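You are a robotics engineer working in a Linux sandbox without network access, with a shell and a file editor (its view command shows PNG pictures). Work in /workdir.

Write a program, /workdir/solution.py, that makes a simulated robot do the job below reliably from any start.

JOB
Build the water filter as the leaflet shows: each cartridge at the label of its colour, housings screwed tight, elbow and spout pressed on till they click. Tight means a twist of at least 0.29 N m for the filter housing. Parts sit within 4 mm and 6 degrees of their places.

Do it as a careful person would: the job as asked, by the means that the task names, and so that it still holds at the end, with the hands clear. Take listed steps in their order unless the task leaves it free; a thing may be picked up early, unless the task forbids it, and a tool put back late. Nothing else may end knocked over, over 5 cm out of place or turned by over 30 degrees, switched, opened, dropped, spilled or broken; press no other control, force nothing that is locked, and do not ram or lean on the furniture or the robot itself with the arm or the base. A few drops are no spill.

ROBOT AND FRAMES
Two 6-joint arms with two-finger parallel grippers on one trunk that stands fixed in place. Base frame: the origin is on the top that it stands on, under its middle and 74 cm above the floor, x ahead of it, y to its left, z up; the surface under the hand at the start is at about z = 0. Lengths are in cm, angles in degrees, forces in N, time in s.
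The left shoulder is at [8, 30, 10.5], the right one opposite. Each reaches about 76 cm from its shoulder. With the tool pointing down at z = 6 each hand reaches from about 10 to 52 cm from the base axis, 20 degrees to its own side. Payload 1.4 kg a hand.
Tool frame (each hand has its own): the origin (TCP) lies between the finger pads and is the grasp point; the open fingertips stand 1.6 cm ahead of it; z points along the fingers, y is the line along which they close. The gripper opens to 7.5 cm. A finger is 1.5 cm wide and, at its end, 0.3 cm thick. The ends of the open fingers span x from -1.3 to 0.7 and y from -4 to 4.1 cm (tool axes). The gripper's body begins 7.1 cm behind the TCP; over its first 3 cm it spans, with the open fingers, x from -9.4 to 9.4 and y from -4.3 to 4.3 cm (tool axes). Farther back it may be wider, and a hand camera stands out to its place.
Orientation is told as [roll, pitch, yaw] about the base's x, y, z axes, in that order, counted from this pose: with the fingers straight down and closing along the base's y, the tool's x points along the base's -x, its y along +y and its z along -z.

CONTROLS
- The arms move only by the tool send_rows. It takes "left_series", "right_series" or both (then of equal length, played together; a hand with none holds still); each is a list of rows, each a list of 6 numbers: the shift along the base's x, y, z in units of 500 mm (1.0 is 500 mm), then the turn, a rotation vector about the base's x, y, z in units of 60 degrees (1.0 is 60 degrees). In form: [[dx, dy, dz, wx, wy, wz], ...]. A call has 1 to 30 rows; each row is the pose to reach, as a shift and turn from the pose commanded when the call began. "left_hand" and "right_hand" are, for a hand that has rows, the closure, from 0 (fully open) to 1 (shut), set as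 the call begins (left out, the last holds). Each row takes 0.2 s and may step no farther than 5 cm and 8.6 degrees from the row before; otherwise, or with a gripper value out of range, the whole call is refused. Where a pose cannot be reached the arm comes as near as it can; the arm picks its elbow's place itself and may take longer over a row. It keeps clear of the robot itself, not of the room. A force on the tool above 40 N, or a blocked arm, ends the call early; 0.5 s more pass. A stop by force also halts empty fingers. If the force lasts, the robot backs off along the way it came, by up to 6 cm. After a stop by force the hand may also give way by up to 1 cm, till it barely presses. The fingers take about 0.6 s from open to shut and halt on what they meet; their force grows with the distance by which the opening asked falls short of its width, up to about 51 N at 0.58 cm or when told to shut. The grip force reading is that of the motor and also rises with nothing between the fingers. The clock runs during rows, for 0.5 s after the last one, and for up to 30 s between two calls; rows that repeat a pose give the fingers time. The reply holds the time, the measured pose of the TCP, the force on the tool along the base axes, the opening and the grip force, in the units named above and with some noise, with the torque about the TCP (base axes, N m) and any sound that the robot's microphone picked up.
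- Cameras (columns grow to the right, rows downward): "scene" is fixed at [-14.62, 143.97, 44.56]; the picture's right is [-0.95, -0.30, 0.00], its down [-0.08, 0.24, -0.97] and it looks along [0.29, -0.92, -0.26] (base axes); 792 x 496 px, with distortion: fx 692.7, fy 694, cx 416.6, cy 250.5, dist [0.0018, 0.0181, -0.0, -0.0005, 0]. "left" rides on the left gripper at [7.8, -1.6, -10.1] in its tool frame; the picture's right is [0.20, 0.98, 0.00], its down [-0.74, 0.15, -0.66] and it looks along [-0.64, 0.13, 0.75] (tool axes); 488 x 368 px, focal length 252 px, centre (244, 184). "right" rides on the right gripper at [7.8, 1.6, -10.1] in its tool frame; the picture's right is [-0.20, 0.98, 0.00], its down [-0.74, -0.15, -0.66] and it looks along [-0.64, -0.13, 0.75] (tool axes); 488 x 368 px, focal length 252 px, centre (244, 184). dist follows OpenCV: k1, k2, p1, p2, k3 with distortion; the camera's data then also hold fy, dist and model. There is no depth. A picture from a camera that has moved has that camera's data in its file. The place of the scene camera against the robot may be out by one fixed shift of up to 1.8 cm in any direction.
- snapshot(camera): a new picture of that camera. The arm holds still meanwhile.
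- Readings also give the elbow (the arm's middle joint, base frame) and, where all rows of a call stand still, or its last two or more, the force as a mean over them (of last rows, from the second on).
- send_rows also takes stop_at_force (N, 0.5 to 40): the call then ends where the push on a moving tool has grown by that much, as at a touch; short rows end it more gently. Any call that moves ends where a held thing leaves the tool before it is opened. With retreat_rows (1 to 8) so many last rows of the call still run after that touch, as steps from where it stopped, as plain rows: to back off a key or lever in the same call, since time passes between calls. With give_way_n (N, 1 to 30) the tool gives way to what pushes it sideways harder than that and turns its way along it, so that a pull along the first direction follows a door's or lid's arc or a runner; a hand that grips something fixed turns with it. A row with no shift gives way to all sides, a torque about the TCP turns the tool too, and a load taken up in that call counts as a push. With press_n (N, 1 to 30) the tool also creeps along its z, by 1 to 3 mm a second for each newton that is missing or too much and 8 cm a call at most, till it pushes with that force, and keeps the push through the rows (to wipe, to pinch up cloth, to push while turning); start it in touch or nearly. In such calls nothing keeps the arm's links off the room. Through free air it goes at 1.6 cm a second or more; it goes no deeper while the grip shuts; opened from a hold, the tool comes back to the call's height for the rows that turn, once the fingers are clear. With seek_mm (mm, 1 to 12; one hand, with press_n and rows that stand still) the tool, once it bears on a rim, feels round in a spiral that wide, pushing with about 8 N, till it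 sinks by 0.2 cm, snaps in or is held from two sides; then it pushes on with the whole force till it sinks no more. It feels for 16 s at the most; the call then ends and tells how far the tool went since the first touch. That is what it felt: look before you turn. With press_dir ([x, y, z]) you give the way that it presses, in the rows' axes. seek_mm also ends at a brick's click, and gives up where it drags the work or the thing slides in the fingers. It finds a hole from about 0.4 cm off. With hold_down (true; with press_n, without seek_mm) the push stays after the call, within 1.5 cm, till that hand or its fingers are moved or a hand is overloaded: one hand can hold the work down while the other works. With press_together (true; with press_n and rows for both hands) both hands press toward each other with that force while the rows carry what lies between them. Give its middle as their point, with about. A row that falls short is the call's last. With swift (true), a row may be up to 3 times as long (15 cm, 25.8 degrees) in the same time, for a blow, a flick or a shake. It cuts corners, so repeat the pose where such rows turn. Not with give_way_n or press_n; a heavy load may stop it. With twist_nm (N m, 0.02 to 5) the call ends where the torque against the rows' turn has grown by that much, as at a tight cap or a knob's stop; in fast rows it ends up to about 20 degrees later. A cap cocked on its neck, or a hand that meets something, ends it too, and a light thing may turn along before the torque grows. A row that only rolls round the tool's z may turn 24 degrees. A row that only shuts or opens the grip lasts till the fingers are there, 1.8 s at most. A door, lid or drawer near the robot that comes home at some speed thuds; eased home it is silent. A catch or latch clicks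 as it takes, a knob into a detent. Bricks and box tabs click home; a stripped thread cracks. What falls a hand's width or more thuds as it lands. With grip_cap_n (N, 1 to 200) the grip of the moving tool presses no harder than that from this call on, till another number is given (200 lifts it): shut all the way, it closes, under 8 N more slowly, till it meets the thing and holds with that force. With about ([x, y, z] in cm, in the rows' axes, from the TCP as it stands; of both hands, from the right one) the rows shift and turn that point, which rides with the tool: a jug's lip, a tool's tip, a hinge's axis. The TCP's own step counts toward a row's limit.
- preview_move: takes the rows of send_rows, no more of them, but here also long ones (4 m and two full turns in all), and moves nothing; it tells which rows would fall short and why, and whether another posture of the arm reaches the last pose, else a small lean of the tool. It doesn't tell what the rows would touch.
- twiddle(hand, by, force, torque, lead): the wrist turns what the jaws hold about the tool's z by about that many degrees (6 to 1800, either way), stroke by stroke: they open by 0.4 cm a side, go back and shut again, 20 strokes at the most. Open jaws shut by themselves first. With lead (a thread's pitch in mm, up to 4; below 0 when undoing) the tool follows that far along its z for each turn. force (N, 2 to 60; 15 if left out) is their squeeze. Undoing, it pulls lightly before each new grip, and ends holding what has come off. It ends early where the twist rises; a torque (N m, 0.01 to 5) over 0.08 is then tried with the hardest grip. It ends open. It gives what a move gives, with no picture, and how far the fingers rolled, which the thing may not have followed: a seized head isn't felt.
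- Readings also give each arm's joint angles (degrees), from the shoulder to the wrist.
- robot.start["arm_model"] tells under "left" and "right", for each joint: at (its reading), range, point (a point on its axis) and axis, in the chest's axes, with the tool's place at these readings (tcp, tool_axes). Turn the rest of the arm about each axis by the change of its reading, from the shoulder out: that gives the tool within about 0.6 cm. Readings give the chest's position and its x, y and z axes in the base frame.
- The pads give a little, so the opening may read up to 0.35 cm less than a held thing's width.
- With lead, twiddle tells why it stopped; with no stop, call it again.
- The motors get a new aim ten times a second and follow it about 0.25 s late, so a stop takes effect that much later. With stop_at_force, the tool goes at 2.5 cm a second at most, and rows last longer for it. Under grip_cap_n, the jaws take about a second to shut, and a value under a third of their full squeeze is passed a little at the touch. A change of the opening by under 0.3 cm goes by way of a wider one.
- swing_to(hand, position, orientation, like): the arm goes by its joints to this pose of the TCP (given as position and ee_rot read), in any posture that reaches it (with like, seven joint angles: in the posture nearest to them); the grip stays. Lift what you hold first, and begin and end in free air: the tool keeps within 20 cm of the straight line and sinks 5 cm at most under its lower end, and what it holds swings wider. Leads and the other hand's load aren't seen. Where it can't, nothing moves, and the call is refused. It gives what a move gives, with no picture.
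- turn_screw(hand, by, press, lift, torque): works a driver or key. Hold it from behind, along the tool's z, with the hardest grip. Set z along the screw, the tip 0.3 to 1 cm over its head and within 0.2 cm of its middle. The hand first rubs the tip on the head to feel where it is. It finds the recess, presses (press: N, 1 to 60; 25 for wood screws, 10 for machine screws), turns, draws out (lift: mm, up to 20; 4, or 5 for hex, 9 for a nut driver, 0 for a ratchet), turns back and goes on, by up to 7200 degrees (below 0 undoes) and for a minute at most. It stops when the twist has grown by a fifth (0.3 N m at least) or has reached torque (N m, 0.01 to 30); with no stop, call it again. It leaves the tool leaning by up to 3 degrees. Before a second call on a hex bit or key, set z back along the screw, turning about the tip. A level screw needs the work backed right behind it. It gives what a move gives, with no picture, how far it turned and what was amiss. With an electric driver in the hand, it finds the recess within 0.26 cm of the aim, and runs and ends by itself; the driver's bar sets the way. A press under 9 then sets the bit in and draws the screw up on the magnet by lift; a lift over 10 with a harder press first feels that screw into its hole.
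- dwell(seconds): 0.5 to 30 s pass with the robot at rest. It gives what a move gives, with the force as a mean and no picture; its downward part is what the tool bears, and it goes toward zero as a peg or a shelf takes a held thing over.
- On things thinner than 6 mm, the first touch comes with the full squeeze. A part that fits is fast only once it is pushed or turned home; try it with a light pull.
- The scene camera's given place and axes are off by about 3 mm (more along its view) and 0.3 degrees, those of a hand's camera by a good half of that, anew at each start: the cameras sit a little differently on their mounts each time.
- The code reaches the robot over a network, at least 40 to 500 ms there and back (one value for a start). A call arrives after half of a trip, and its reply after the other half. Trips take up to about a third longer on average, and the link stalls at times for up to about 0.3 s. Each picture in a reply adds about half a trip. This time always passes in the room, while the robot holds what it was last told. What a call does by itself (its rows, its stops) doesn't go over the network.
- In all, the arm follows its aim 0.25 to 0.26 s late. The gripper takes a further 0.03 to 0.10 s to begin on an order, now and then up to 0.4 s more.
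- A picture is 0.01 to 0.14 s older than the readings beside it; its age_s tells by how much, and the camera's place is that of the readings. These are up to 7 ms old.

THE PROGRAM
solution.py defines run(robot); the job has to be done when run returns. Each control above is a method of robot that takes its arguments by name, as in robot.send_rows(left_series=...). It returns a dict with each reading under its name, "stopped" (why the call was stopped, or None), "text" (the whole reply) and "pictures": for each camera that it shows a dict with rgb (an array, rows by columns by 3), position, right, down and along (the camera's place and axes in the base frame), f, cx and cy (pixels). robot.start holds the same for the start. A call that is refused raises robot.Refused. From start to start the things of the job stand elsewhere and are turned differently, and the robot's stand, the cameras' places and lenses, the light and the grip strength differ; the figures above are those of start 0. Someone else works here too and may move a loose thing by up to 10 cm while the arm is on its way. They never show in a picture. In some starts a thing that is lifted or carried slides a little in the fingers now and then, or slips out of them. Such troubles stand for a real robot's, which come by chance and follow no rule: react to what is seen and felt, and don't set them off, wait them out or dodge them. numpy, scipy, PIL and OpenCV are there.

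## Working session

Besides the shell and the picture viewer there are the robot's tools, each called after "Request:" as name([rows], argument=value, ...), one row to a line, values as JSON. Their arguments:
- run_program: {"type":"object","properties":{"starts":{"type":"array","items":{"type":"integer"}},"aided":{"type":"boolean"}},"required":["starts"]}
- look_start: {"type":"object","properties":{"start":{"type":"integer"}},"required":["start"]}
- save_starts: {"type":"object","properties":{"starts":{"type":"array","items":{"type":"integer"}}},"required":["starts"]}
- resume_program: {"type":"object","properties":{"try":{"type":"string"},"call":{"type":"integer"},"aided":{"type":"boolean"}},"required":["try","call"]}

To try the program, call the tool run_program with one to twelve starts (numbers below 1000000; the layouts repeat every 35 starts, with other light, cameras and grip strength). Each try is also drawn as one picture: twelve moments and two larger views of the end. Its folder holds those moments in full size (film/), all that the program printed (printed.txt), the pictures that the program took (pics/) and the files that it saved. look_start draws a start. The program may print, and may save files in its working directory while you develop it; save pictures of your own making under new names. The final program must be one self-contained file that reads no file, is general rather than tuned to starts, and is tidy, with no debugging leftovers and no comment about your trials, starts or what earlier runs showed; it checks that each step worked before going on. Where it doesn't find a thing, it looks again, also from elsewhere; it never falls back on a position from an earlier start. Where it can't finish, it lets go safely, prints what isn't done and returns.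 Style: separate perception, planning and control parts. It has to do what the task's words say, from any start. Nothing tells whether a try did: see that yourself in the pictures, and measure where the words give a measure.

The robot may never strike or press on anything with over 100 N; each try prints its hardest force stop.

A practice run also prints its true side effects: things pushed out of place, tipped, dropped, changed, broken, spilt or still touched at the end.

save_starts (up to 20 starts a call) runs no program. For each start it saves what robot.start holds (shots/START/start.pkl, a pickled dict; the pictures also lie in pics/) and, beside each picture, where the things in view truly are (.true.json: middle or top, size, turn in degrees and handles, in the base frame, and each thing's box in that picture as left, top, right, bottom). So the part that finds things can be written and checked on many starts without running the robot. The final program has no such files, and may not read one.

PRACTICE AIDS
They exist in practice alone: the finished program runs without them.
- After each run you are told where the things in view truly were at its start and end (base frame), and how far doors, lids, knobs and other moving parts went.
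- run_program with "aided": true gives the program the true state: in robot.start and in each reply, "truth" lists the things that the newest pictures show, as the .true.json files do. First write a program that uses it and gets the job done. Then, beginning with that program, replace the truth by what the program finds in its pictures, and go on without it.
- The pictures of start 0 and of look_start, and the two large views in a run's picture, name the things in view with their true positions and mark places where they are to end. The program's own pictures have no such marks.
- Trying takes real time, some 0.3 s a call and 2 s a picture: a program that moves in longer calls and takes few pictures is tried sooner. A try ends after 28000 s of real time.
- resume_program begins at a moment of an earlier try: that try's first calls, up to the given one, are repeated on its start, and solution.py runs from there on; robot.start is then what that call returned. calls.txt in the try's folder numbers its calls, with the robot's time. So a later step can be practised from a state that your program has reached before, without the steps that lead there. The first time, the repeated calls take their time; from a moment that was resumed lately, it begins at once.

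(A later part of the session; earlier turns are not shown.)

```bash
cd /workdir; ./summ 018; cp -r src src_v3
```

```text
== runs/018_start0 208 pics; END cpu 61    mem 345 MB wall 46 | misses:  21 spout 
   the cap isn't where it was. @527
   The filter is built. @1403
== runs/018_start13 176 pics; END cpu 183    mem 262 MB wall 54 | misses:  1 cap 1 spout 
   the fingers have missed the spout. @1001
   the spout has slipped out. @1083
   WALL LIMIT @1133
== runs/018_start14 165 pics; END cpu 47    mem 264 MB wall 44 | misses: 
   The filter is built. @1140
== runs/018_start16 89 pics; END cpu 24    mem 242 MB wall 11 | misses: 
   the fingers have missed the orange cartridge. @397
   the left arm was stopped in row 5 (left hand): the arm was blocked (upper arm on something outside); the commanded pose is now @404
   the left arm was stopped in row 4 (left hand): the arm was blocked (upper arm on something outside); the commanded pose is now @411
   the orange cartridge isn't where it was. @420
   the left arm was stopped in row 10 (left hand): the arm was blocked (upper arm on something outside); the commanded pose is no @426
   the left arm was stopped in row 20 (left hand): the arm was blocked (upper arm on something outside); the commanded pose is no @432
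   the left arm was stopped in row 4 (left hand): the arm was blocked (upper arm on something outside); the commanded pose is now @436
   the left arm was stopped in row 19 (left hand): the arm was blocked (upper arm on something outside); the commanded pose is no @442
   the left arm was stopped in row 6 (left hand): the arm was blocked (upper arm on something outside); the commanded pose is now @451
   the left arm was stopped in row 8 (left hand): the arm was blocked (upper arm on something outside); the commanded pose is now @457
   Giving up the left arm was stopped in row 8 (left hand): the arm was blocked (upper arm on something outside); the commanded pose is now the @458
   While getting clear: the left arm was stopped in row 3 (left hand): the arm was blocked (upper arm on something outside); the commanded pose @460
   Not done: orange cartridge at station 3, cap at station 1, cap at station 2, cap at station 3, housing at station 1, housing at station 2, h @461
== runs/018_start17 182 pics; END cpu 46    mem 259 MB wall 51 | misses:  15 elbow 1 housing 
   The filter is built. @1237
== runs/018_start2 178 pics; END cpu 49    mem 261 MB wall 51 | misses:  2 cap 
   The filter is built. @1184
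== runs/018_start22 243 pics; END cpu 64    mem 344 MB wall 67 | misses:  48 elbow 3 seal 
   The filter is built. @1594
== runs/018_start25 208 pics; END cpu 51    mem 246 MB wall 47 | misses:  1 cap 2 seal 7 spout 
   the seal doesn't sit right. @191
   the black cartridge has slipped out. @462
   the cap isn't where it was. @544
   The filter is built. @1376
== runs/018_start30 210 pics; END cpu 56    mem 268 MB wall 42 | misses:  24 spout 
   the elbow doesn't sit right. @1034
   The filter is built. @1501
== runs/018_start4 175 pics; END cpu 48    mem 258 MB wall 45 | misses: 
   The filter is built. @1159
== runs/018_start5 211 pics; END cpu 54    mem 257 MB wall 55 | misses:  16 elbow 4 seal 7 spout 
   The filter is built. @1448
== runs/018_start8 174 pics; END cpu 50    mem 269 MB wall 49 | misses:  1 cap 2 elbow 
   The filter is built. @1188
```

```bash
cd /workdir; cat ll; grep -n "MOVE spout" runs/018_start2/log.txt runs/018_start5/log.txt; n=$(grep -n "MOVE spout" runs/018_start2/log.txt | tail -1 | cut -d: -f1); ./ll 018_start2 $n 1184
```

```text
#!/bin/bash
# ll run a b : compact log by line numbers
sed -n "$2,$3p" runs/$1/log.txt | grep -v 'sup 0.00 n 0' | sed "s/send //; s/'//g; s/  */ /g; s/\(hand: 0\...\)[0-9]*/\1/; s/, /,/g; s/the commanded pose is now the measured one/CM/; s/ at \[[^]]*\]//; s/{stop_at_force: \([0-9]*\)}/S\1/; s/ tyaw [-0-9.]*//; s/ snap .*/s/" | ( [ -z "$T" ] && sed 's/ T \[[^]]*\]//' || cat ) | tr '\n' '~' | sed 's/s~ fit/s fit/g' | tr '~' '\n' | cut -c1-${W:-170}
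runs/018_start2/log.txt:1113:MOVE spout right tilt 45 cost 3.2 [50.32  2.03  7.06] -> [16. -2.  0.] None
runs/018_start2/log.txt:1137:MOVE spout left tilt 25 cost 5.5 [16.07 -2.05  6.27] -> [18.42 28.01  4.29] OUT
runs/018_start5/log.txt:1217:MOVE spout right tilt 30 cost 3.3 [42.25  1.69  7.08] -> [ 30.  -12.    0.7] None
runs/018_start5/log.txt:1241:MOVE spout left tilt 30 cost 3.7 [ 30.03 -11.97   7.13] -> [18.7  29.39  4.3 ] OUT
MOVE spout left tilt 25 cost 5.5 [16.07 -2.05 6.27] -> [18.42 28.01 4.29] OUT
#671 t1252 r n23 [28.53,-29.89,56.5] F [0.4,0.1,-0.3] w 2.4 0.0 
#672 t1257 l n20 {left_hand: 0.67} [17.04,4.3,20.05] F [-0.8,4.0,-4.2] w 2.37 0.1 
#673s fit spout sup 0.77 n 83 moved [-0.06 -0.42 0.02] turn 0.1 tilt 0.1
#674 t1260 l n9 [17.47,-0.05,12.01] F [0.6,0.3,1.4] w 2.37 0.1 
#675s fit spout sup 0.73 n 75 moved [-0.08 -0.06 -0.08] turn 1.0 tilt 0.2
#676 t1262 l n4 [17.51,-0.86,9.91] F [-0.4,2.5,0.5] w 2.37 0.1 
#677 t1264 l n3 [17.61,-1.12,9.29] F [0.2,2.8,1.2] w 2.37 0.4 
#678 t1265 l n3 {grip_cap_n: 200,left_hand: 1.0} [17.56,-1.13,9.28] F [0.4,-0.7,1.7] w 0.69 50.3 
#679 t1266 l n2 {left_hand: 1.0} [17.56,-1.13,9.28] F [-0.1,0.0,1.5] w 0.69 49.8 
#680 t1268 l n5 [17.51,-0.98,11.46] F [0.5,0.8,-3.1] w 0.69 50.3 
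#681s fit spout sup 0.61 n 60 moved [ 0.09 -0.3 0.01] turn 2.7 tilt 1.8
#682 t1275 l n25 [13.62,14.38,13.57] F [0.9,-2.1,0.5] w 0.68 49.9 
#683s fit spout sup 0.71 n 53 moved [-0.03 0.01 0.04] turn 9.2 tilt 0.9
 fit manifold sup 0.96 n 103 moved [ 0.06 -0.41 0.07] turn 0.6 tilt 0.6 err [ 0.34 -0.34 0.13] ttilt 0 [0.7,7.5]
#684 t1282 l n28 [17.69,28.48,16.87] F [0.1,2.2,-1.0] w 0.68 49.9 
#685s fit spout sup 0.75 n 56 moved [-0.12 -0.06 0.05] turn 0.3 tilt 0.9
 fit manifold sup 0.96 n 40 moved [-0.35 0.35 -0.04] turn 0.6 tilt 0.4 err [-0.02 0.01 0.09] ttilt 0 [0.7,7.5]
#686 t1284 l n4 [17.56,28.79,15.87] F [-0.6,-2.3,-0.1] w 0.68 50.3 
#687 t1285 l n2 [17.64,28.83,15.87] F [-0.1,-3.1,-0.6] w 0.68 49.9 
#688s fit spout sup 0.73 n 54 moved [-0.15 -0.09 0.04] turn 0.4 tilt 0.8
 fit manifold sup 0.99 n 33 moved [ 0.17 0.07 -0.06] turn 0.7 tilt 0.4 err [0.15 0.08 0.04] ttilt 0 [0.7,7.5]
#689 t1287 l n3 [17.85,28.8,15.32] F [0.5,3.1,0.0] w 0.68 49.8 
#690 t1288 l n2 [17.92,28.81,15.31] F [1.1,-1.3,1.1] w 0.68 50.0 
#691s fit spout sup 0.72 n 53 moved [-0.04 0.01 0.06] turn 0.3 tilt 0.6
 fit manifold sup 0.99 n 35 moved [0.08 0.04 0. ] turn 0.2 tilt 0.4 err [0.17 0.1 0.04] ttilt 0 [0.7,7.5]
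 rel before [0.03 0.13 1.97] [0. 0.]
#692 t1290 l n3 S15 [17.93,28.84,14.64] F [0.3,-3.4,1.9] w 0.68 50.1 
#693 t1292 l n3 S15 [17.92,28.9,14.01] F [0.3,-2.5,1.5] w 0.68 50.0 
#694 t1293 l n3 S15 [17.88,28.85,13.4] F [0.9,1.0,3.0] w 0.68 49.7 
#695 t1294 l n3 S25 [17.81,28.7,13.16] F [-1.0,-3.2,9.8] w 0.71 50.1 heard: snap
#696 t1296 l n2 [17.79,28.69,13.18] F [0.5,0.0,-1.1] w 0.7 50.5 
 SLIDE spout True [-0.1 0.22 -0.14]
#697 t1297 l n3 {left_hand: 0.67} [17.8,28.69,13.21] F [-0.4,1.6,-0.5] w 2.43 0.2 
#698 t1299 l n5 [16.61,28.29,16.4] F [0.5,3.1,-2.6] w 2.43 0.2 
#699s fit manifold sup 0.99 n 26 moved [0.11 0.01 0.03] turn 0.1 tilt 0.4 err [0.23 0.08 0.06] ttilt 0 [0.7,7.5]
 fit spout sup 0.58 n 65 moved [-0.1 -0.02 0.18] turn 4.5 tilt 2.2
 SITS spout True [ 0.03 0.1 0.18 1.15 -1.43 -4.1 ]
#700 t1304 l n17 [28.36,30.02,56.79] F [0.7,4.2,2.0] w 2.43 0.0 
PRINT The filter is built.
```

```bash
cd /workdir; cat src/g_track.py src/d_parts.py
```

```text
from f_detect import *
# ======================================================================================
# Perception 5: following known things from picture to picture
# ======================================================================================


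def convincing(fit, kind):
    enough = 10 if kind is not MANIFOLD else 25 if fit.support > 0.8 else 60
    return fit.support > 0.5 * kind.clarity and fit.count > enough


def refit(world, view, thing, pose, stiffness, candidates):
    """Fit a thing near a pose; if that fits badly, also from the best-looking of some other poses."""
    def better(new, old):
        return new if new.count > 1.1 * old.count and new.support > old.support + 0.06 else old

    contours = thing.kind.held_contours(thing.host.opening) if isinstance(thing.host, Arm) else thing.kind.contours
    hidden = world.hidden(view, thing)
    fit = fit_body([view], contours, pose, stiffness, [hidden])
    fit = better(fit_body([view], contours, pose, stiffness, [hidden], reaches=(14, 10, 7, 4, 3, 2)), fit)
    if fit.traces and fit.support < 0.7 * thing.kind.clarity and len(candidates):
        for i in np.argsort(-rank_poses(view, contours, pose, candidates, hidden))[:3]:
            other = fit_body([view], contours, candidates[i], stiffness, [hidden])
            if other.support > fit.support + 0.12:
                fit = better(other, fit)
    return fit


def around(pose, distance, count=15):
    steps = np.linspace(-distance, distance, count)
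    return shift(grid(steps, steps, [0])) @ pose


def sight(world, view, thing):
    """Look for a resting thing near its known place. If it is seen, its pose becomes the one that this view tells."""
    mark = thing.host
    view.refresh()
    doubt = mark.covariance + inverse(leash(thing.kind, mark.pose, [0.25, 0.25, 0.12, 0.3, 0.3, 0.5]))
    fit = refit(world, view, thing, mark.pose, inverse(doubt), around(mark.pose, 1.5))
    if not convincing(fit, thing.kind):
        return None
    step = step_of(inverse(mark.pose) @ fit.pose)
    if step @ inverse(doubt) @ step > 5:
        mark = world.landmark(thing.kind, fit.pose)
    in_camera = inverse(view.pose) @ fit.pose
    world.atlas.note(mark, view, fit)
    world.atlas.adjust()
    view.refresh()
    thing.rest_on(mark, view.pose @ in_camera)
    return fit


def sight_assembly(world, view):
    """Look for the manifold or, where it doesn't show, for the parts that stand on it. Tells whether it was seen."""
    manifold = world.manifold
    if sight(world, view, manifold):
        return True
    weight, pull = np.eye(3) / 0.2 ** 2, np.zeros(3)
    for thing in world.things:
        if thing.host is manifold and thing.middle[2] > manifold.middle[2] + 2:
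            fit = refit(world, view, thing, thing.pose, leash(thing.kind, thing.pose, [0.3, 0.3, 0.2, 1, 1, 1]), [])
            if convincing(fit, thing.kind):
                axes = fit.pose[:3, :3]
                own = inverse(axes @ inverse(fit.information[:3, :3] + np.eye(3)) @ axes.T + np.eye(3) * 0.06 ** 2)
                weight, pull = weight + own, pull + own @ place_of(fit.pose - thing.pose)
    manifold.rest_on(manifold.host, shift(np.linalg.solve(weight, pull)) @ manifold.pose)
    return pull.any()


def sight_held(world, view, thing):
    """Find how a thing sits in the fingers, unless other things hide too much of it."""
    across = unit(np.cross(Y, axis_of(thing.seat)))
    grip = frame(across, np.cross(axis_of(thing.seat), across), axis_of(thing.seat), [0, 0, 0])
    stiffness = leash(thing.kind, inverse(grip) @ thing.seat, [0.3, 0.25, 0.08, 1.0, 2.0, 3.0])
    view.refresh()
    view = copy.copy(view)
    view.blocked = view.cover(view.arm.gripper(before_load=True), 2)
    whole, shown = (trace(view, thing.kind.contours, thing.pose, mask) for mask in (None, world.hidden(view, thing)))
    if shown.weights.sum() < min(0.92 * whole.weights.sum(), 60):
        return
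    slides = nudge(grid(np.linspace(-1, 1, 9), [0], np.linspace(-0.5, 1.5, 9), [0], np.linspace(-24, 24, 13), [0]))
    fit = refit(world, view, thing, thing.pose, stiffness, view.arm.pose @ slides @ thing.seat)
    if convincing(fit, thing.kind):
        thing.rest_on(view.arm, fit.pose)


def sits_in(world, pose, step):
    """Whether a part at this pose is in the step's seat."""
    off = inverse(world.manifold.pose @ step.seat) @ pose
    askew = angle_between(axis_of(off), Z) if step.kind.round else norm(turn_of(off))
    low = -1.2 < off[2, 3] < (0.27 if step.kind is SEAL else 0.4)
    return norm(off[:2, 3]) < 0.5 and low and askew < 6 and (step.clicked or step.kind.round)


def ways_to_catch(step):
    """The poses, counted from its seat, in which a part may hang on what it should slide over: level, or cocked."""
    round_about = turn(Z, np.arange(0, 360, 45))
    cocked = shift(Z * (step.entry - step.kind.radius * 0.27)) @ turn(Y, 18)
    return np.vstack([[shift(Z * step.entry)], round_about @ cocked @ inverse(round_about)])


def inspect(world, view, thing, step):
    """See whether a part sits in its seat. It then rests on the manifold; if not, it is loose, or lost."""
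    step.part = None
    if thing.host is not world.manifold:
        thing.host, thing.seat = world.manifold, step.seat.copy()
    sight_assembly(world, view)
    expected, stiffness = thing.pose, leash(thing.kind, thing.pose, [0.15, 0.15, 0.2, 2, 2, 4])
    fit = refit(world, view, thing, expected, stiffness, [])
    if fit.support < 0.75 * thing.kind.clarity:
        hidden = [world.hidden(view, thing) * (thing.kind is not SEAL)]
        for pose in expected @ ways_to_catch(step):
            other = fit_body([view], thing.kind.contours, pose, stiffness / 4, hidden)
            if other.support > max(fit.support + 0.1, 0.7 * thing.kind.clarity) and other.count > fit.count:
                fit = other
    if not convincing(fit, thing.kind):
        world.lose(thing)
    elif sits_in(world, fit.pose, step):
        step.part = thing
    else:
        thing.rest_on(world.landmark(thing.kind, fit.pose), fit.pose)


def chart(world, views, things):
    """Add what the views show of these resting things to the atlas."""
    marks = [thing.host for thing in things]
    earlier = [sighting for sighting in world.atlas.sightings
               if sighting.landmark not in marks or all(sighting.joints is not view.joints for view in views)]
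    for reaches in ((6, 4, 3), (3, 2)):
        world.atlas.sightings = list(earlier)
        for view, thing in itertools.product(views, things):
            mark = thing.host
            if norm(thing.middle - view.eye) > 55 or view.depth(thing.middle) < 5:
                continue
            if thing.kind is not MANIFOLD and not view.shows(view.project(thing.middle)):
                continue
            doubt = mark.covariance + inverse(leash(thing.kind, mark.pose, [0.3, 0.3, 0.2, 0.5, 0.5, 0.5]))
            fit = fit_body([view], thing.kind.contours, mark.pose, inverse(doubt), [world.hidden(view, thing)],
                           reaches=reaches)
            if convincing(fit, thing.kind):
                world.atlas.note(mark, view, fit)
        world.atlas.adjust((8, 4, 2, 2))
        for view in views:
            view.refresh()
    for thing in things:
        thing.seat = np.eye(4)
from c2_atlas import *
# ======================================================================================
# The things of the job. A part's frame lies in the middle of its foot, with z up its axis.
# ======================================================================================


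@dataclass(eq=False)
class Kind:
    name: str
    radius: float
    height: float
    contours: list
    solids: list
    round: bool = True
    may_lie: bool = False
    clarity: float = 1.0  # the share of its contours that shows at best
    squeezed: float = 1.0  # the least share of its width that it keeps between the fingers

    def held_contours(self, opening):
        """Between the fingers a soft part is squeezed, and a white one lies in their shade."""
        if not self.round:
            return [replace(contour, contrast=None) for contour in self.contours]
        share = np.clip((opening + 0.12) / (2 * self.radius), self.squeezed, 1)
        return self.contours if share == 1 else [Squeezed(c, share, c.contrast) for c in self.contours]


BOARD_TOP, REST_TOP = 0.7, 1.42
SEAL_RESTS, WASHER_RESTS = grid((-10.0, -0.5, 9.0), [23.5]), grid([9.5], (-7.5, 0.0, 7.5))
BOSSES, BOSS_TOP, SPIGOT_TOP = (-8.4, 0.0, 8.4), 1.72, 3.65
INLET, OUTLET, PORT_TOP, STEM_TOP = -14.3, 14.3, 0.22, 1.9
MANIFOLD_DEPTH = 3.2
LABELS = [grid((x - 3.37, x + 3.37), (-4.68, -3.32), [0.02]) for x in BOSSES]


def board_kind():
    """The drying board with its rests for seals and washers; its frame lies on the table under its middle."""
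    corners = rounded_rectangle(15.5, 41.0, 2.0, BOARD_TOP)
    order = cv2.convexHull(corners[:, :2].astype(np.float32), returnPoints=False)[:, 0]
    solids = [block([-15.5, -41, -100], [15.5, 41, BOARD_TOP], 2.0)]
    for rests, half in ((SEAL_RESTS, 3.4), (WASHER_RESTS, 1.8)):
        solids += [block([x - half, y - 0.6, -2], [x + half, y + 0.6, REST_TOP]) for x, y in rests]
    border = Border(polyline(corners[np.append(order, order[0])], 0.7), BLUER, 0.3)
    return Kind("board", 41.0, BOARD_TOP, [border], solids, round=False)


def easel_kind():
    """The leaflet on its stand; its frame lies in the middle of the card's lower edge."""
    lean = turn(Y, 29)
    card = Silhouette(carry(lean, grid([0], np.linspace(-21, 21, 15), np.linspace(0.2, 30, 11))), LIGHTER)
    solids = [block([-0.7, -21.5, 0], [2, 21.5, 31]).moved(lean), block([4, -21.5, 0], [20, 21.5, 6])]
    return Kind("easel", 21.0, 27.0, [card], solids, round=False)


def manifold_kind():
    """Its frame lies in the middle of its top face; x runs from IN to OUT, and the labels lie toward -y."""
    body = []
    for inset, z in ((0.27, 0), (0.08, -0.08), (0, -0.27), (0, -2.8)):
        body += [rounded_rectangle(16.5 - inset, 5.2 - inset, 1.8 - inset, z),
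                 grid(np.linspace(-14, 14, 15), (inset - 5.2, 5.2 - inset), [z])]
    bosses = [lathe([(2.38, 0), (2.38, 1.57), (2.23, BOSS_TOP)], (x, 0)) for x in BOSSES]
    pegs = [lathe([(0.535, BOSS_TOP), (0.535, 3.41), (0.33, 3.62)], (x, 0)) for x in BOSSES]
    pegs += [lathe([(0.455, PORT_TOP), (0.455, 1.74), (0.335, 1.89)], (x, 0)) for x in (INLET, OUTLET)]
    ports = [lathe([(1.2, 0), (1.2, PORT_TOP)], (x, 0)) for x in (INLET, OUTLET)]
    upright = tuple(bosses + pegs)
    contours = [Silhouette(np.vstack(body), LIGHTER, 0.5, upright)]
    contours += [Silhouette(c, DARKER, 1.0, tuple(u for u in upright if u is not c)) for c in bosses + ports]
    contours += [Silhouette(c, contrast, 1.0, upright) for c, contrast in zip(LABELS, (YELLOWER, DARKER, YELLOWER))]
    contours += [Silhouette(c, None, 0.4) for c in pegs]
    solids = [block([-16.5, -5.2, -MANIFOLD_DEPTH], [16.5, 5.2, 0], 1.8)]
    solids += [post(2.38, 0, BOSS_TOP, x) for x in BOSSES] + [post(0.54, 0, SPIGOT_TOP, x) for x in BOSSES]
    solids += [post(0.46, 0, STEM_TOP, x) for x in (INLET, OUTLET)]
    return Kind("manifold", 17.0, SPIGOT_TOP, contours, solids, round=False)


def seal_kind():
    ring = circle(2.7, 0.25, count=10)
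    return Kind("seal", 2.9, 0.5, [Tube(circle(2.645, 0.25), 0.26, DARKER)],
                [rod(a, b, 0.3) for a, b in zip(ring, np.roll(ring, 1, 0))], squeezed=0.5)


def washer_kind():
    contours = [Silhouette(lathe([(1.26, 0), (1.39, 0.13), (1.39, 0.33), (1.26, 0.46)]), REDDER),
                Rim(0.62, 0.43, (-1, 0), (1, 0), REDDER, 0.3)]
    return Kind("washer", 1.4, 0.45, contours, [post(1.4, 0, 0.45)])


def cartridge_kind(colour, contrast):
    contours = [Silhouette(lathe([(1.84, 0), (1.9, 0.06), (1.9, 7.94), (1.84, 8)]))]
    for end, out in ((0.0, -1), (8.0, 1)):
        contours += [Rim(1.9, end - 0.74 * out, (0, out), (1, 0), contrast),
                     Rim(1.84, end, (1, 0), (0, out), contrast, 0.5), Rim(0.64, end, (1, 0), (0, out), DARKER, 0.3)]
    return Kind(f"{colour} cartridge", 1.9, 8.0, contours, [post(1.9, 0, 8)], may_lie=True)


def cap_kind():
    return Kind("cap", 2.3, 1.8, [Silhouette(lathe([(2.275, 0.04), (2.275, 1.24), (1.85, 1.72)]), GREENER)],
                [post(2.3, 0, 1.8)])


def housing_kind():
    """It is clear, so its blue foot and ribs show from inside as well."""
    ribs, outside, inside = (lathe([(2.85, 8.8), (2.85, 10.7)]),), 0.5 * BLUER + 0.15 * DARKER, 0.7 * (BLUER + DARKER)
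    contours = [Tube(polyline([1.6 * Z, 8.6 * Z], 0.35), 2.85, None, 0.5),
                Rim(2.78, 0.08, (1, -1), (1, 0), outside), Rim(2.78, 1.32, (0, 1), (1, 0), outside),
                Rim(2.78, 8.74, (0, -1), (1, 0), outside), Rim(2.78, 10.62, (0, 1), (1, 0), outside),
                Rim(2.77, -0.1, (-1, -1), (-1, 0), inside, 0.4, ribs),
                Rim(2.77, 1.38, (1, 1), (-1, 0), inside, 0.5, ribs), Rim(2.76, 10.61, (1, 1), (-1, 0.3), inside, 0.4)]
    return Kind("housing", 2.85, 11.4, contours, [post(2.85, 0, 11.4)], may_lie=True, clarity=0.75)


def elbow_kind():
    """Its side port points along -x."""
    sideways = shift([0, 0, 2.35]) @ turn(Y, -90)
    flange, body = lathe([(1.17, 0), (1.17, 0.5)]), lathe([(0.96, 0.5), (0.96, 3.0), (0.6, 3.38)])
    port = carry(sideways, lathe([(0.77, 0.5), (0.77, 2.05)]))
    collet = carry(sideways, lathe([(0.61, 2.05), (0.61, 2.31)]))
    contours = [Rim(1.17, 0.5, (1, -1), (0.2, 1), LIGHTER, 0.5, (body, port, collet)),
                Rim(1.14, 0.05, (1, -1), (1, 0), None, 0.4, (port, collet)),
                Silhouette(body, LIGHTER, 1.0, (flange, port, collet)),
                Silhouette(port, LIGHTER, 1.0, (flange, body, collet)),
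                Placed(Rim(0.61, 2.31, (1, 0), (-1, 0.4)), sideways, BLUER, 0.4),
                Placed(Rim(0.63, 2.05, (1, -1), (1, 0.4)), sideways, BLUER, 0.25),
                Placed(Rim(0.61, 2.31, (0, 1), (0.5, -1)), sideways, BLUER, 0.2, (body, port))]
    return Kind("elbow", 1.2, 3.4, contours, [post(1.15, 0, 3.4), rod([0, 0, 2.35], [-2.3, 0, 2.35], 0.8)], round=False)


def spout_kind():
    """Its neck bends toward -y."""
    neck = np.insert([(0, 4.2), (0, 9.45), (-0.43, 10.82), (-1.42, 11.84), (-2.8, 12.14), (-4.27, 12.0),
                      (-5.44, 10.97), (-5.62, 9.45), (-5.8, 8.3)], 0, 0, 1)
    flange, hub = lathe([(1.91, 0), (1.91, 0.08), (1.25, 0.9)]), lathe([(1.25, 0.9), (1.25, 2.75), (0.62, 3.62)])
    contours = [Tube(polyline(neck, 0.4), 0.36), Silhouette(flange, LIGHTER, 1.0, (hub,)),
                Silhouette(hub, None, 0.5, (flange, lathe([(0.4, 3), (0.4, 10)])))]
    bones = np.vstack([[0, 0, 3], neck[1::2], [0, -5.8, 7.7]])
    solids = [post(1.9, 0, 0.9), post(1.3, 0, 3.6)] + [rod(a, b, 0.7) for a, b in itertools.pairwise(bones)]
    return Kind("spout", 1.9, 12.7, contours, solids, round=False, clarity=0.9)


BOARD, EASEL, MANIFOLD, SEAL, WASHER = board_kind(), easel_kind(), manifold_kind(), seal_kind(), washer_kind()
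CAP, HOUSING, ELBOW, SPOUT = cap_kind(), housing_kind(), elbow_kind(), spout_kind()
RINGS = (SEAL, WASHER)
CARTRIDGES = (cartridge_kind("cream", YELLOWER), cartridge_kind("black", DARKER), cartridge_kind("orange", YELLOWER))


THREAD_PITCH, TIGHT_FOOT = 0.25, 0.5


@dataclass(eq=False)
class Step:
    """A part's seat on the manifold, how far above it the part begins to slide on, and how far the step has got."""
    kind: Kind
    place: str
    seat: np.ndarray
    entry: float
    part: object = None
    clicked: bool = False
    tight: bool = False

    @property
    def done(self):
        return self.part is not None and (self.tight or self.kind is not HOUSING)


def leaflet():
    """The stages of the leaflet in their order, each a list of steps that may be taken in any order."""
    def row(kinds, foot, top):
        return [Step(kind, f"station {i + 1}", shift([x, 0, foot]), top - foot)
                for i, (kind, x) in enumerate(zip(kinds, BOSSES))]

    return [row(3 * [SEAL], 0.0, BOSS_TOP), row(3 * [WASHER], 1.78, SPIGOT_TOP), row(CARTRIDGES, 2.26, SPIGOT_TOP),
            row(3 * [CAP], 9.5, 10.3), row(3 * [HOUSING], 1.15, 11.3),
            [Step(ELBOW, "IN", shift([INLET, 0, 0.3]), STEM_TOP - 0.3)],
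            [Step(SPOUT, "OUT", shift([OUTLET, 0, 0.3]), STEM_TOP - 0.3)]]
```

```bash
cd /workdir; cat cp.py; python cp.py 3 0.55 018_start2:673:o :675:o :681:o :683:o :691:o :699:o
```

```text
"""cp.py cols scale run:call[:o] ... : montage of hand pictures (upright)"""
import sys,cv2; from rep import load; from mont import mont
C={}; ims=[]
for a in sys.argv[3:]:
    d,c,*o=a.split(':'); d=d or last; last=d
    if o: ims.append(cv2.resize(cv2.imread(f'runs/{d}/ov/{int(c):04d}.jpg')[...,::-1],None,fx=float(sys.argv[2])/2,fy=float(sys.argv[2])/2,interpolation=cv2.INTER_AREA)); continue
    if d not in C: C={d:load('runs/'+d)}
    ims.append(cv2.resize(cv2.imdecode(list(C[d][int(c)][2]['pictures'].values())[0]['rgb'],1)[::-1,::-1],None,fx=float(sys.argv[2]),fy=float(sys.argv[2]),interpolation=cv2.INTER_CUBIC))
mont(ims,'v/a.png',int(sys.argv[1]))
```

View /workdir/v/a.png

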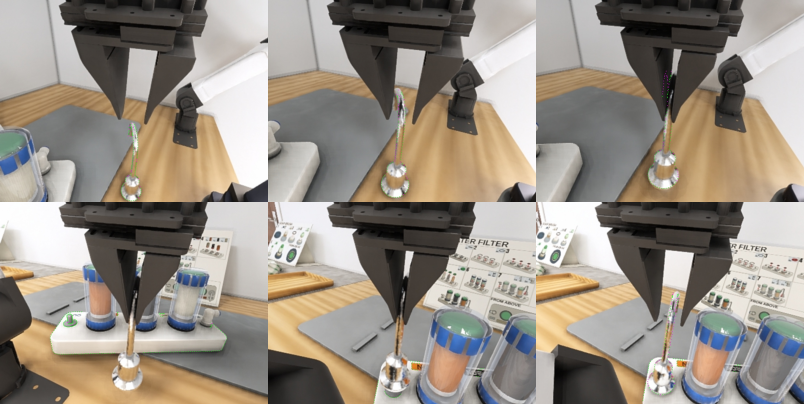

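```bash
cd /workdir; n=$(grep -n "MOVE elbow" runs/018_start22/log.txt | tail -1 | cut -d: -f1); ./ll 018_start22 $n $((n+60)); grep -n "rel before\|SLIDE" runs/018_start22/log.txt | awk -F: -v n=$n '$1>n' | cut -d: -f2 | paste - - | sed 's/  */ /g' | head -52
```

```text
MOVE elbow right tilt 40 cost 3.0 [ 30.03 -12.12 2.49] -> [23.87 1.98 4.24] IN
#622 t1209 l n24 [28.59,29.96,56.44] F [0.0,-1.0,1.9] w 3.45 0.1 
#623 t1214 r n20 {right_hand: 0.53} [23.27,-7.37,13.45] F [0.5,3.2,0.9] w 3.54 0.1 
#624s fit elbow sup 0.88 n 47 moved [-0.16 0.32 -0.06] turn 0.6 tilt 0.3
#625 t1217 r n10 [27.45,-9.84,7.5] F [-0.2,1.4,2.3] w 3.54 0.0 
#626s fit elbow sup 0.86 n 55 moved [-0.11 0.17 0. ] turn 0.6 tilt 0.6
#627 t1220 r n6 [29.39,-11.0,4.75] F [-0.9,1.0,0.8] w 3.54 0.1 
#628 t1221 r n3 [29.8,-11.24,4.17] F [-1.5,-0.1,1.4] w 3.54 0.1 
#629 t1222 r n2 [29.73,-11.26,4.03] F [0.3,2.1,0.4] w 3.54 0.1 
#630 t1224 r n3 {grip_cap_n: 200,right_hand: 1.0} [29.7,-11.25,4.02] F [0.8,0.6,-0.7] w 1.72 54.0 
#631 t1225 r n2 {right_hand: 1.0} [29.7,-11.25,4.02] F [0.4,0.9,0.2] w 1.72 54.3 
#632 t1227 r n5 [29.77,-11.31,6.4] F [-0.2,0.0,-2.1] w 1.72 53.7 
#633s fit elbow sup 0.75 n 47 moved [-0.35 0.24 0.03] turn 2.4 tilt 3.0
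#634 t1234 r n27 [23.93,2.97,11.39] F [-0.9,-1.7,1.4] w 1.72 54.4 
#635s fit elbow sup 0.73 n 48 moved [-0.04 -0.01 -0.04] turn 1.4 tilt 1.6
 fit manifold sup 0.90 n 94 moved [ 0. -0. -0.1] turn 0.2 tilt 0.3 err [ 0.02 -0.17 -0.05] ttilt 0 [0.7,7.5]
#636 t1236 r n4 [24.14,2.9,10.15] F [0.9,2.0,0.9] w 1.72 54.1 
#637s fit elbow sup 0.74 n 50 moved [ 0.02 -0. -0.01] turn 0.4 tilt 0.6
 fit manifold sup 0.89 n 101 moved [ 0.27 -0.1 -0.02] turn 0.3 tilt 0.4 err [ 0.28 -0.28 0.02] ttilt 0 [0.7,7.5]
#638 t1238 r n3 [24.24,2.74,9.62] F [1.1,2.1,0.5] w 1.72 53.8 
#639s fit elbow sup 0.77 n 52 moved [ 0. -0.03 0.01] turn 0.4 tilt 0.3
 fit manifold sup 0.90 n 100 moved [ 0.21 -0.1 0.01] turn 0.3 tilt 0.4 err [ 0.22 -0.27 0.05] ttilt 0 [0.7,7.5]
 rel before [-0.09 -0.02 1.92] [0. 0.]
#640 t1240 r n3 S15 [24.17,2.82,9.38] F [-0.3,-1.4,4.3] w 1.72 54.1 
#641 t1242 r n4 S15 [24.13,2.9,9.34] F [-0.5,-2.2,8.0] w 1.72 54.2 
#642 t1244 r n3 [24.13,2.86,9.81] F [-0.2,0.3,-1.8] w 1.72 54.3 
#643s fit elbow sup 0.77 n 50 moved [ 0.01 -0.01 0. ] turn 0.3 tilt 0.5
 SLIDE elbow False [0.03 0.11 2.11]
 rel before [0.03 0.11 2.11] [ 0.16 -0.02]
#644 t1245 r n2 [24.29,2.96,9.58] F [-1.9,-2.7,0.1] w 1.72 54.5 
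#645 t1247 r n3 S15 [24.3,3.13,9.4] F [-0.3,-1.8,3.4] w 1.72 54.3 
#646 t1248 r n3 S15 [24.33,3.17,9.37] F [0.8,-1.4,7.6] w 1.72 54.2 
#647 t1250 r n3 [24.36,3.16,9.84] F [0.0,-1.0,-1.8] w 1.72 54.2 
#648s fit elbow sup 0.75 n 50 moved [ 0.01 0.04 -0.02] turn 0.1 tilt 0.8
 SLIDE elbow False [ 0.4 -0.1 2.12]
 rel before [ 0.4 -0.1 2.12] [-0.16 0.02]
#649 t1251 r n2 [24.25,2.65,9.65] F [1.4,2.5,0.0] w 1.72 54.1 
#650 t1253 r n3 S15 [24.13,2.71,9.37] F [0.0,-1.3,3.9] w 1.72 53.9 
#651 t1254 r n3 S15 [24.1,2.76,9.35] F [0.0,-1.5,7.7] w 1.72 53.9 
#652 t1256 r n3 [24.14,2.74,9.81] F [0.0,-0.2,-1.2] w 1.72 54.1 
#653s fit elbow sup 0.74 n 50 moved [-0. 0.01 -0. ] turn 0.2 tilt 0.6
 SLIDE elbow False [-0.05 0.1 2.1 ]
 rel before [-0.05 0.1 2.1 ] [ 0.06 -0.15]
#654 t1257 r n2 [24.41,2.78,9.65] F [-2.9,-1.6,-1.2] w 1.72 54.6 
#655 t1259 r n3 S15 [24.42,2.97,9.37] F [1.2,0.1,3.6] w 1.72 53.7 
#656 t1260 r n3 S15 [24.43,3.01,9.34] F [0.5,-1.3,6.0] w 1.72 54.2 
#657 t1262 r n3 [24.52,3.0,9.81] F [0.0,-0.2,-2.9] w 1.72 53.6 
#658s fit elbow sup 0.74 n 50 moved [-0. -0.01 -0. ] turn 0.1 tilt 0.6
 SLIDE elbow False [ 0.26 -0.27 2.09]
 rel before [ 0.26 -0.27 2.09] [-0.1 -0.13]
#659 t1263 r n2 [24.38,2.75,9.71] F [1.2,2.6,0.4] w 1.72 54.3 
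 rel before [-0.09 -0.02 1.92] [0. 0.]	 SLIDE elbow False [0.03 0.11 2.11]
 rel before [0.03 0.11 2.11] [ 0.16 -0.02]	 SLIDE elbow False [ 0.4 -0.1 2.12]
 rel before [ 0.4 -0.1 2.12] [-0.16 0.02]	 SLIDE elbow False [-0.05 0.1 2.1 ]
 rel before [-0.05 0.1 2.1 ] [ 0.06 -0.15]	 SLIDE elbow False [ 0.26 -0.27 2.09]
 rel before [ 0.26 -0.27 2.09] [-0.1 -0.13]	 SLIDE elbow False [-0.04 -0.1 2.09]
 rel before [-0.04 -0.1 2.09] [-0.06 0.15]	 SLIDE elbow False [-0.09 0.18 1.98]
 rel before [-0.09 0.18 1.98] [0.1 0.13]	 SLIDE elbow False [0.18 0.06 2.08]
 rel before [ 0.08 -0.11 2.15] [0. 0.]	 SLIDE elbow False [0.07 0.1 2.17]
 rel before [0.07 0.1 2.17] [ 0.16 -0.02]	 SLIDE elbow False [ 0.21 -0.15 2.2 ]
 rel before [ 0.21 -0.15 2.2 ] [-0.16 0.02]	 SLIDE elbow False [-0.09 0.04 2.22]
 rel before [-0.09 0.04 2.22] [ 0.06 -0.15]	 SLIDE elbow False [ 0.19 -0.16 2.12]
 rel before [ 0.19 -0.16 2.12] [-0.1 -0.13]	 SLIDE elbow False [ 0.03 -0.12 2.24]
 rel before [ 0.03 -0.12 2.24] [-0.06 0.15]	 SLIDE elbow False [0.05 0.12 2.12]
 rel before [0.05 0.12 2.12] [0.1 0.13]	 SLIDE elbow False [0.11 0.27 2.2 ]
 rel before [0.11 0.27 2.2 ] [ 0.32 -0.04]	 SLIDE elbow False [ 0.52 -0.08 2.21]
 rel before [ 0.52 -0.08 2.21] [-0.32 0.04]	 SLIDE elbow False [-0.09 0.03 2.19]
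 rel before [-0.09 0.03 2.19] [ 0.22 -0.17]	 SLIDE elbow False [ 0.37 -0.19 2.15]
 rel before [ 0.37 -0.19 2.15] [0.26 0.11]	 SLIDE elbow False [0.38 0.07 2.18]
 rel before [0.38 0.07 2.18] [-0.26 -0.11]	 SLIDE elbow False [-0.1 -0.21 2.23]
 rel before [-0.1 -0.21 2.23] [-0.22 0.17]	 SLIDE elbow False [-0.03 0.15 2.34]
 rel before [-0.03 0.15 2.34] [-0.48 0.06]	 SLIDE elbow False [-0.35 -0.05 2.25]
 rel before [-0.35 -0.05 2.25] [ 0.48 -0.06]	 SLIDE elbow False [ 0.66 -0.09 2.04]
 rel before [ 0.66 -0.09 2.04] [ 0.38 -0.19]	 SLIDE elbow False [ 0.47 -0.11 2.13]
 rel before [0.07 0.04 2.04] [0. 0.]	 SLIDE elbow False [0.13 0.07 2.17]
 rel before [0.13 0.07 2.17] [ 0.16 -0.02]	 SLIDE elbow False [ 0.26 -0.05 2.22]
 rel before [ 0.26 -0.05 2.22] [-0.16 0.02]	 SLIDE elbow False [ 0.06 -0.08 2.17]
 rel before [ 0.06 -0.08 2.17] [ 0.06 -0.15]	 SLIDE elbow False [ 0.25 -0.27 2.16]
 rel before [ 0.25 -0.27 2.16] [-0.1 -0.13]	 SLIDE elbow False [ 0.04 -0.11 2.28]
 rel before [ 0.04 -0.11 2.28] [-0.06 0.15]	 SLIDE elbow False [0.11 0.14 2.23]
 rel before [0.11 0.14 2.23] [0.1 0.13]	 SLIDE elbow False [0.21 0.13 2.18]
 rel before [0.21 0.13 2.18] [ 0.32 -0.04]	 SLIDE elbow False [ 0.47 -0.09 2.19]
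 rel before [ 0.47 -0.09 2.19] [-0.32 0.04]	 SLIDE elbow False [-0.12 0.06 2.33]
 rel before [-0.12 0.06 2.33] [ 0.22 -0.17]	 SLIDE elbow False [ 0.39 -0.19 2.2 ]
 rel before [ 0.39 -0.19 2.2 ] [0.26 0.11]	 SLIDE elbow False [0.31 0.19 2.19]
 rel before [0.31 0.19 2.19] [-0.26 -0.11]	 SLIDE elbow False [-0.44 0.02 2.13]
 rel before [-0.44 0.02 2.13] [-0.22 0.17]	 SLIDE elbow False [-0.11 0.18 2.22]
 rel before [-0.11 0.18 2.22] [-0.48 0.06]	 SLIDE elbow False [-0.54 0.07 2. ]
 rel before [-0.54 0.07 2. ] [ 0.48 -0.06]	 SLIDE elbow False [ 0.55 -0.07 2.15]
 rel before [ 0.55 -0.07 2.15] [ 0.38 -0.19]	 SLIDE elbow False [ 0.51 -0.2 2.14]
 rel before [ 0.51 -0.2 2.14] [-0.38 0.19]	 SLIDE elbow False [-0.31 0.25 2.13]
 rel before [-0.31 0.25 2.13] [0.41 0.09]	 SLIDE elbow False [0.58 0.05 2.17]
 rel before [0.58 0.05 2.17] [-0.41 -0.09]	 SLIDE elbow False [-0.29 -0.18 2.21]
 rel before [-0.29 -0.18 2.21] [0.04 0.28]	 SLIDE elbow False [0.26 0.22 2.24]
 rel before [0.26 0.22 2.24] [-0.04 -0.28]	 SLIDE elbow False [ 0.06 -0.25 2.27]
 rel before [ 0.06 -0.25 2.27] [ 0.12 -0.3 ]	 SLIDE elbow False [ 0.25 -0.39 2.2 ]
 rel before [ 0.25 -0.39 2.2 ] [0.19 0.26]	 SLIDE elbow False [0.3 0.34 2.07]
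 rel before [0.3 0.34 2.07] [-0.19 -0.26]	 SLIDE elbow False [-0.1 -0.12 2.08]
 rel before [-0.1 -0.12 2.08] [-0.12 0.3 ]	 SLIDE elbow False [-0.05 0.35 2.15]
 rel before [-0.05 0.35 2.15] [-0.57 -0.07]	 SLIDE elbow True [-0.51 -0.01 0.17]
 rel before [0.06 0.07 1.87] [0. 0.]	 SLIDE spout True [ 0.03 0.04 -0.1 ]
```

```bash
cd /workdir; cat src/i_control.py
```

```text
from h_plan import *
# ======================================================================================
# Control
# ======================================================================================


class Driver:
    """Sends the arms along postures and keeps their readings."""

    FRICTION_LAG = np.array([0.18, 0.4, 0.42, 0.28, 0.28, 0.25])  # by how much each joint trails its command
    SCATTER = np.array([0.05, 0.05, 0.05, 0.2, 0.2, 0.2])  # how far from its aim the tool comes to rest by chance

    def __init__(self, robot, arms):
        self.robot = robot
        self.arms = arms
        self.reply = None
        self.sounds = []
        self.read(robot.start)
        for arm in arms:
            arm.home = arm.joints
        self.command = {arm: arm.read_pose(arm.joints) for arm in arms}
        self.lag = {arm: np.zeros(6) for arm in arms}
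        self.droop = {arm: np.zeros(6) for arm in arms}

    def listen(self, reply):
        self.sounds += [line for line in reply["text"].splitlines() if line.startswith("heard")]

    def heard(self, *words):
        return any(word in sound for word in words for sound in self.sounds)

    def read(self, reply):
        self.reply = reply
        self.listen(reply)
        for arm in self.arms:
            pose = shift(reply[f"{arm.side}_position"])
            pose[:3, :3] = Rotation.from_euler("xyz", reply[f"{arm.side}_ee_rot"], degrees=True).as_matrix()
            arm.joints = arm.read_joints(pose @ DOWN)
            arm.opening = reply[f"{arm.side}_width"]

    def picture(self, camera):
        reply = self.robot.snapshot(camera=camera)
        self.listen(reply)
        return reply["pictures"][camera]

    def torque(self, arm):
        return np.array(self.reply[f"{arm.side}_ft_torque"])

    def bears(self, arm):
        """Whether the tool rests on something."""
        return self.reply[f"{arm.side}_ft_force"][2] > 5.5

    def send(self, arm, poses, opening=None, **options):
        """One call that commands these poses. Tells why it stopped, or None."""
        start = self.command[arm]
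        if np.any(norm(step_of(inverse(start) @ poses[0]).reshape(2, 3)) > [4.8, 8.3]):
            poses = np.vstack([blend(start, poses[0], np.array([1, 2]) / 3), poses])
        rows = np.hstack([place_of(poses - start) / 50, turn_of(poses @ inverse(start)) / 60])
        options[f"{arm.side}_series"] = rows.round(6).tolist()
        if opening is not None:
            options[f"{arm.side}_hand"] = float(np.clip(1 - opening / FULL_OPENING, 0, 1))
        try:
            self.read(self.robot.send_rows(**options))
        except self.robot.Refused as refusal:
            raise Setback(f"a move was refused: {refusal}") from refusal
        self.command[arm] = poses[-1]
        if self.reply["stopped"] or "out of reach" in self.reply["text"]:
            self.command[arm] = arm.read_pose(arm.joints)
        return self.reply["stopped"]

    def send_joints(self, arm, joints, opening=None, **options):
        return self.send(arm, arm.read_pose(np.clip(joints, Arm.LOW - 1.7, Arm.HIGH + 1.7)), opening, **options)

    def stay(self, arm, opening=None, rows=3, **options):
        """Keep the arm where it is. Most of the lead that overcame its friction is taken back, or it would creep."""
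        joints = arm.read_joints(self.command[arm]) - 0.6 * self.lag[arm]
        self.lag[arm] *= 0.4
        return self.send_joints(arm, [joints] * rows, opening, **options)

    def grip(self, arm, force):
        """Shut the fingers with a force, and wait till they have come to rest."""
        self.stay(arm, 0.0, grip_cap_n=force)
        for _ in range(8):
            before = arm.opening
            self.send(arm, np.array([self.command[arm]] * 2), 0.0)
            if before - arm.opening < 0.15:
                break

    def lag_after(self, lag, change):
        full = self.FRICTION_LAG * np.sign(change)
        return full + (lag - full) * np.exp(-np.abs(change) / 0.15)

    def follow(self, arm, way, opening=None, pace=1.0, **options):
        """Go through postures, easing in and out, each joint commanded ahead by its lag and droop."""
        way = polyline(np.vstack([arm.joints, way]), 1.0)
        tools = arm.read_pose(way)
        effort = [norm(place_of(tools[1:] - tools[:-1])) / 4.0, np.abs(np.diff(way, axis=0)).max(1) / 8.0,
                  norm(turn_of(tools[1:] @ inverse(tools[:-1]))) / 7.0]
        effort = np.append(0, np.cumsum(np.max(effort, 0))) / pace
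        count = int(effort[-1] + min(3.0, 2 + effort[-1]))
        speeds = np.minimum(3, np.minimum(np.arange(count) + 1, count - np.arange(count)))
        rows = np.column_stack([np.interp(np.cumsum(speeds) / speeds.sum() * effort[-1], effort, j) for j in way.T])
        for chunk in np.array_split(rows, (count + 27) // 28):
            commands = []
            for row, change in zip(chunk, np.diff(chunk, axis=0, prepend=[arm.joints])):
                self.lag[arm] = self.lag_after(self.lag[arm], change)
                commands.append(row + self.lag[arm] + self.droop[arm])
            if self.send_joints(arm, commands, opening, **options):
                break
        return self.reply["stopped"]

    def travel(self, arm, way, opening=None, pace=1.0):
        """Follow postures through free air, and learn the arm's droop from where it comes to rest."""
        if self.follow(arm, way, opening, pace):
            raise Setback(f"the {arm.side} arm was {self.reply['stopped']}")
        if norm(place_of(arm.tool(way[-1]) - arm.pose)) > 2.5:
            raise Setback(f"the {arm.side} arm has met something")
        if self.bears(arm):
            return
        moved = arm.read_pose(arm.joints + np.eye(6))
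        slopes = step_of(inverse(arm.read_pose(arm.joints)) @ moved) / self.SCATTER
        miss = np.linalg.solve(slopes @ slopes.T + 4 * np.eye(6), slopes @ slopes.T @ (way[-1] - arm.joints))
        self.droop[arm] = np.clip(self.droop[arm] + miss * np.clip(np.abs(miss).max() / 2, 0.25, 0.8), -2.5, 2.5)

    @staticmethod
    def line(arm, goal):
        """The postures on the straight way to a tool pose."""
        way = arm.reach(blend(arm.pose, goal, np.linspace(0.1, 1, 10)))
        if arm.slack(way).min() < -6:
            raise Setback("a pose is out of reach")
        return arm.within(way, 1.2)

    def glide(self, arm, goal, opening=None, pace=0.5):
        self.travel(arm, self.line(arm, goal), opening, pace)

    def press(self, arm, goal, limit=15):
        """Go slowly toward a tool pose that may lie beyond a touch: the soft arm then presses."""
        return self.follow(arm, self.line(arm, goal), pace=0.3, stop_at_force=limit)

    def settle(self, arm, goal, tolerance, point=(0, 0, 0), tries=4):
        """Go to a tool pose, again and again till a point of the tool is within a tolerance; height counts half."""
        for _ in range(tries):
            if norm((carry(arm.pose, [point]) - carry(goal, [point]))[0] * [1, 1, 0.5]) < tolerance:
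                break
            self.glide(arm, goal, pace=0.35)

    def wind(self, arm, way, **options):
        """Go on from the present command by the changes of posture along a way, a row for each."""
        commands = arm.read_joints(self.command[arm]) + way - arm.joints
        return any(self.send_joints(arm, chunk, **options) for chunk in np.array_split(commands, len(way) // 29 + 1))
```

```bash
cd /workdir; python cp.py 2 1.0 018_start22:626:o :633:o :635:o :639:o
```

```text
(no output)
```

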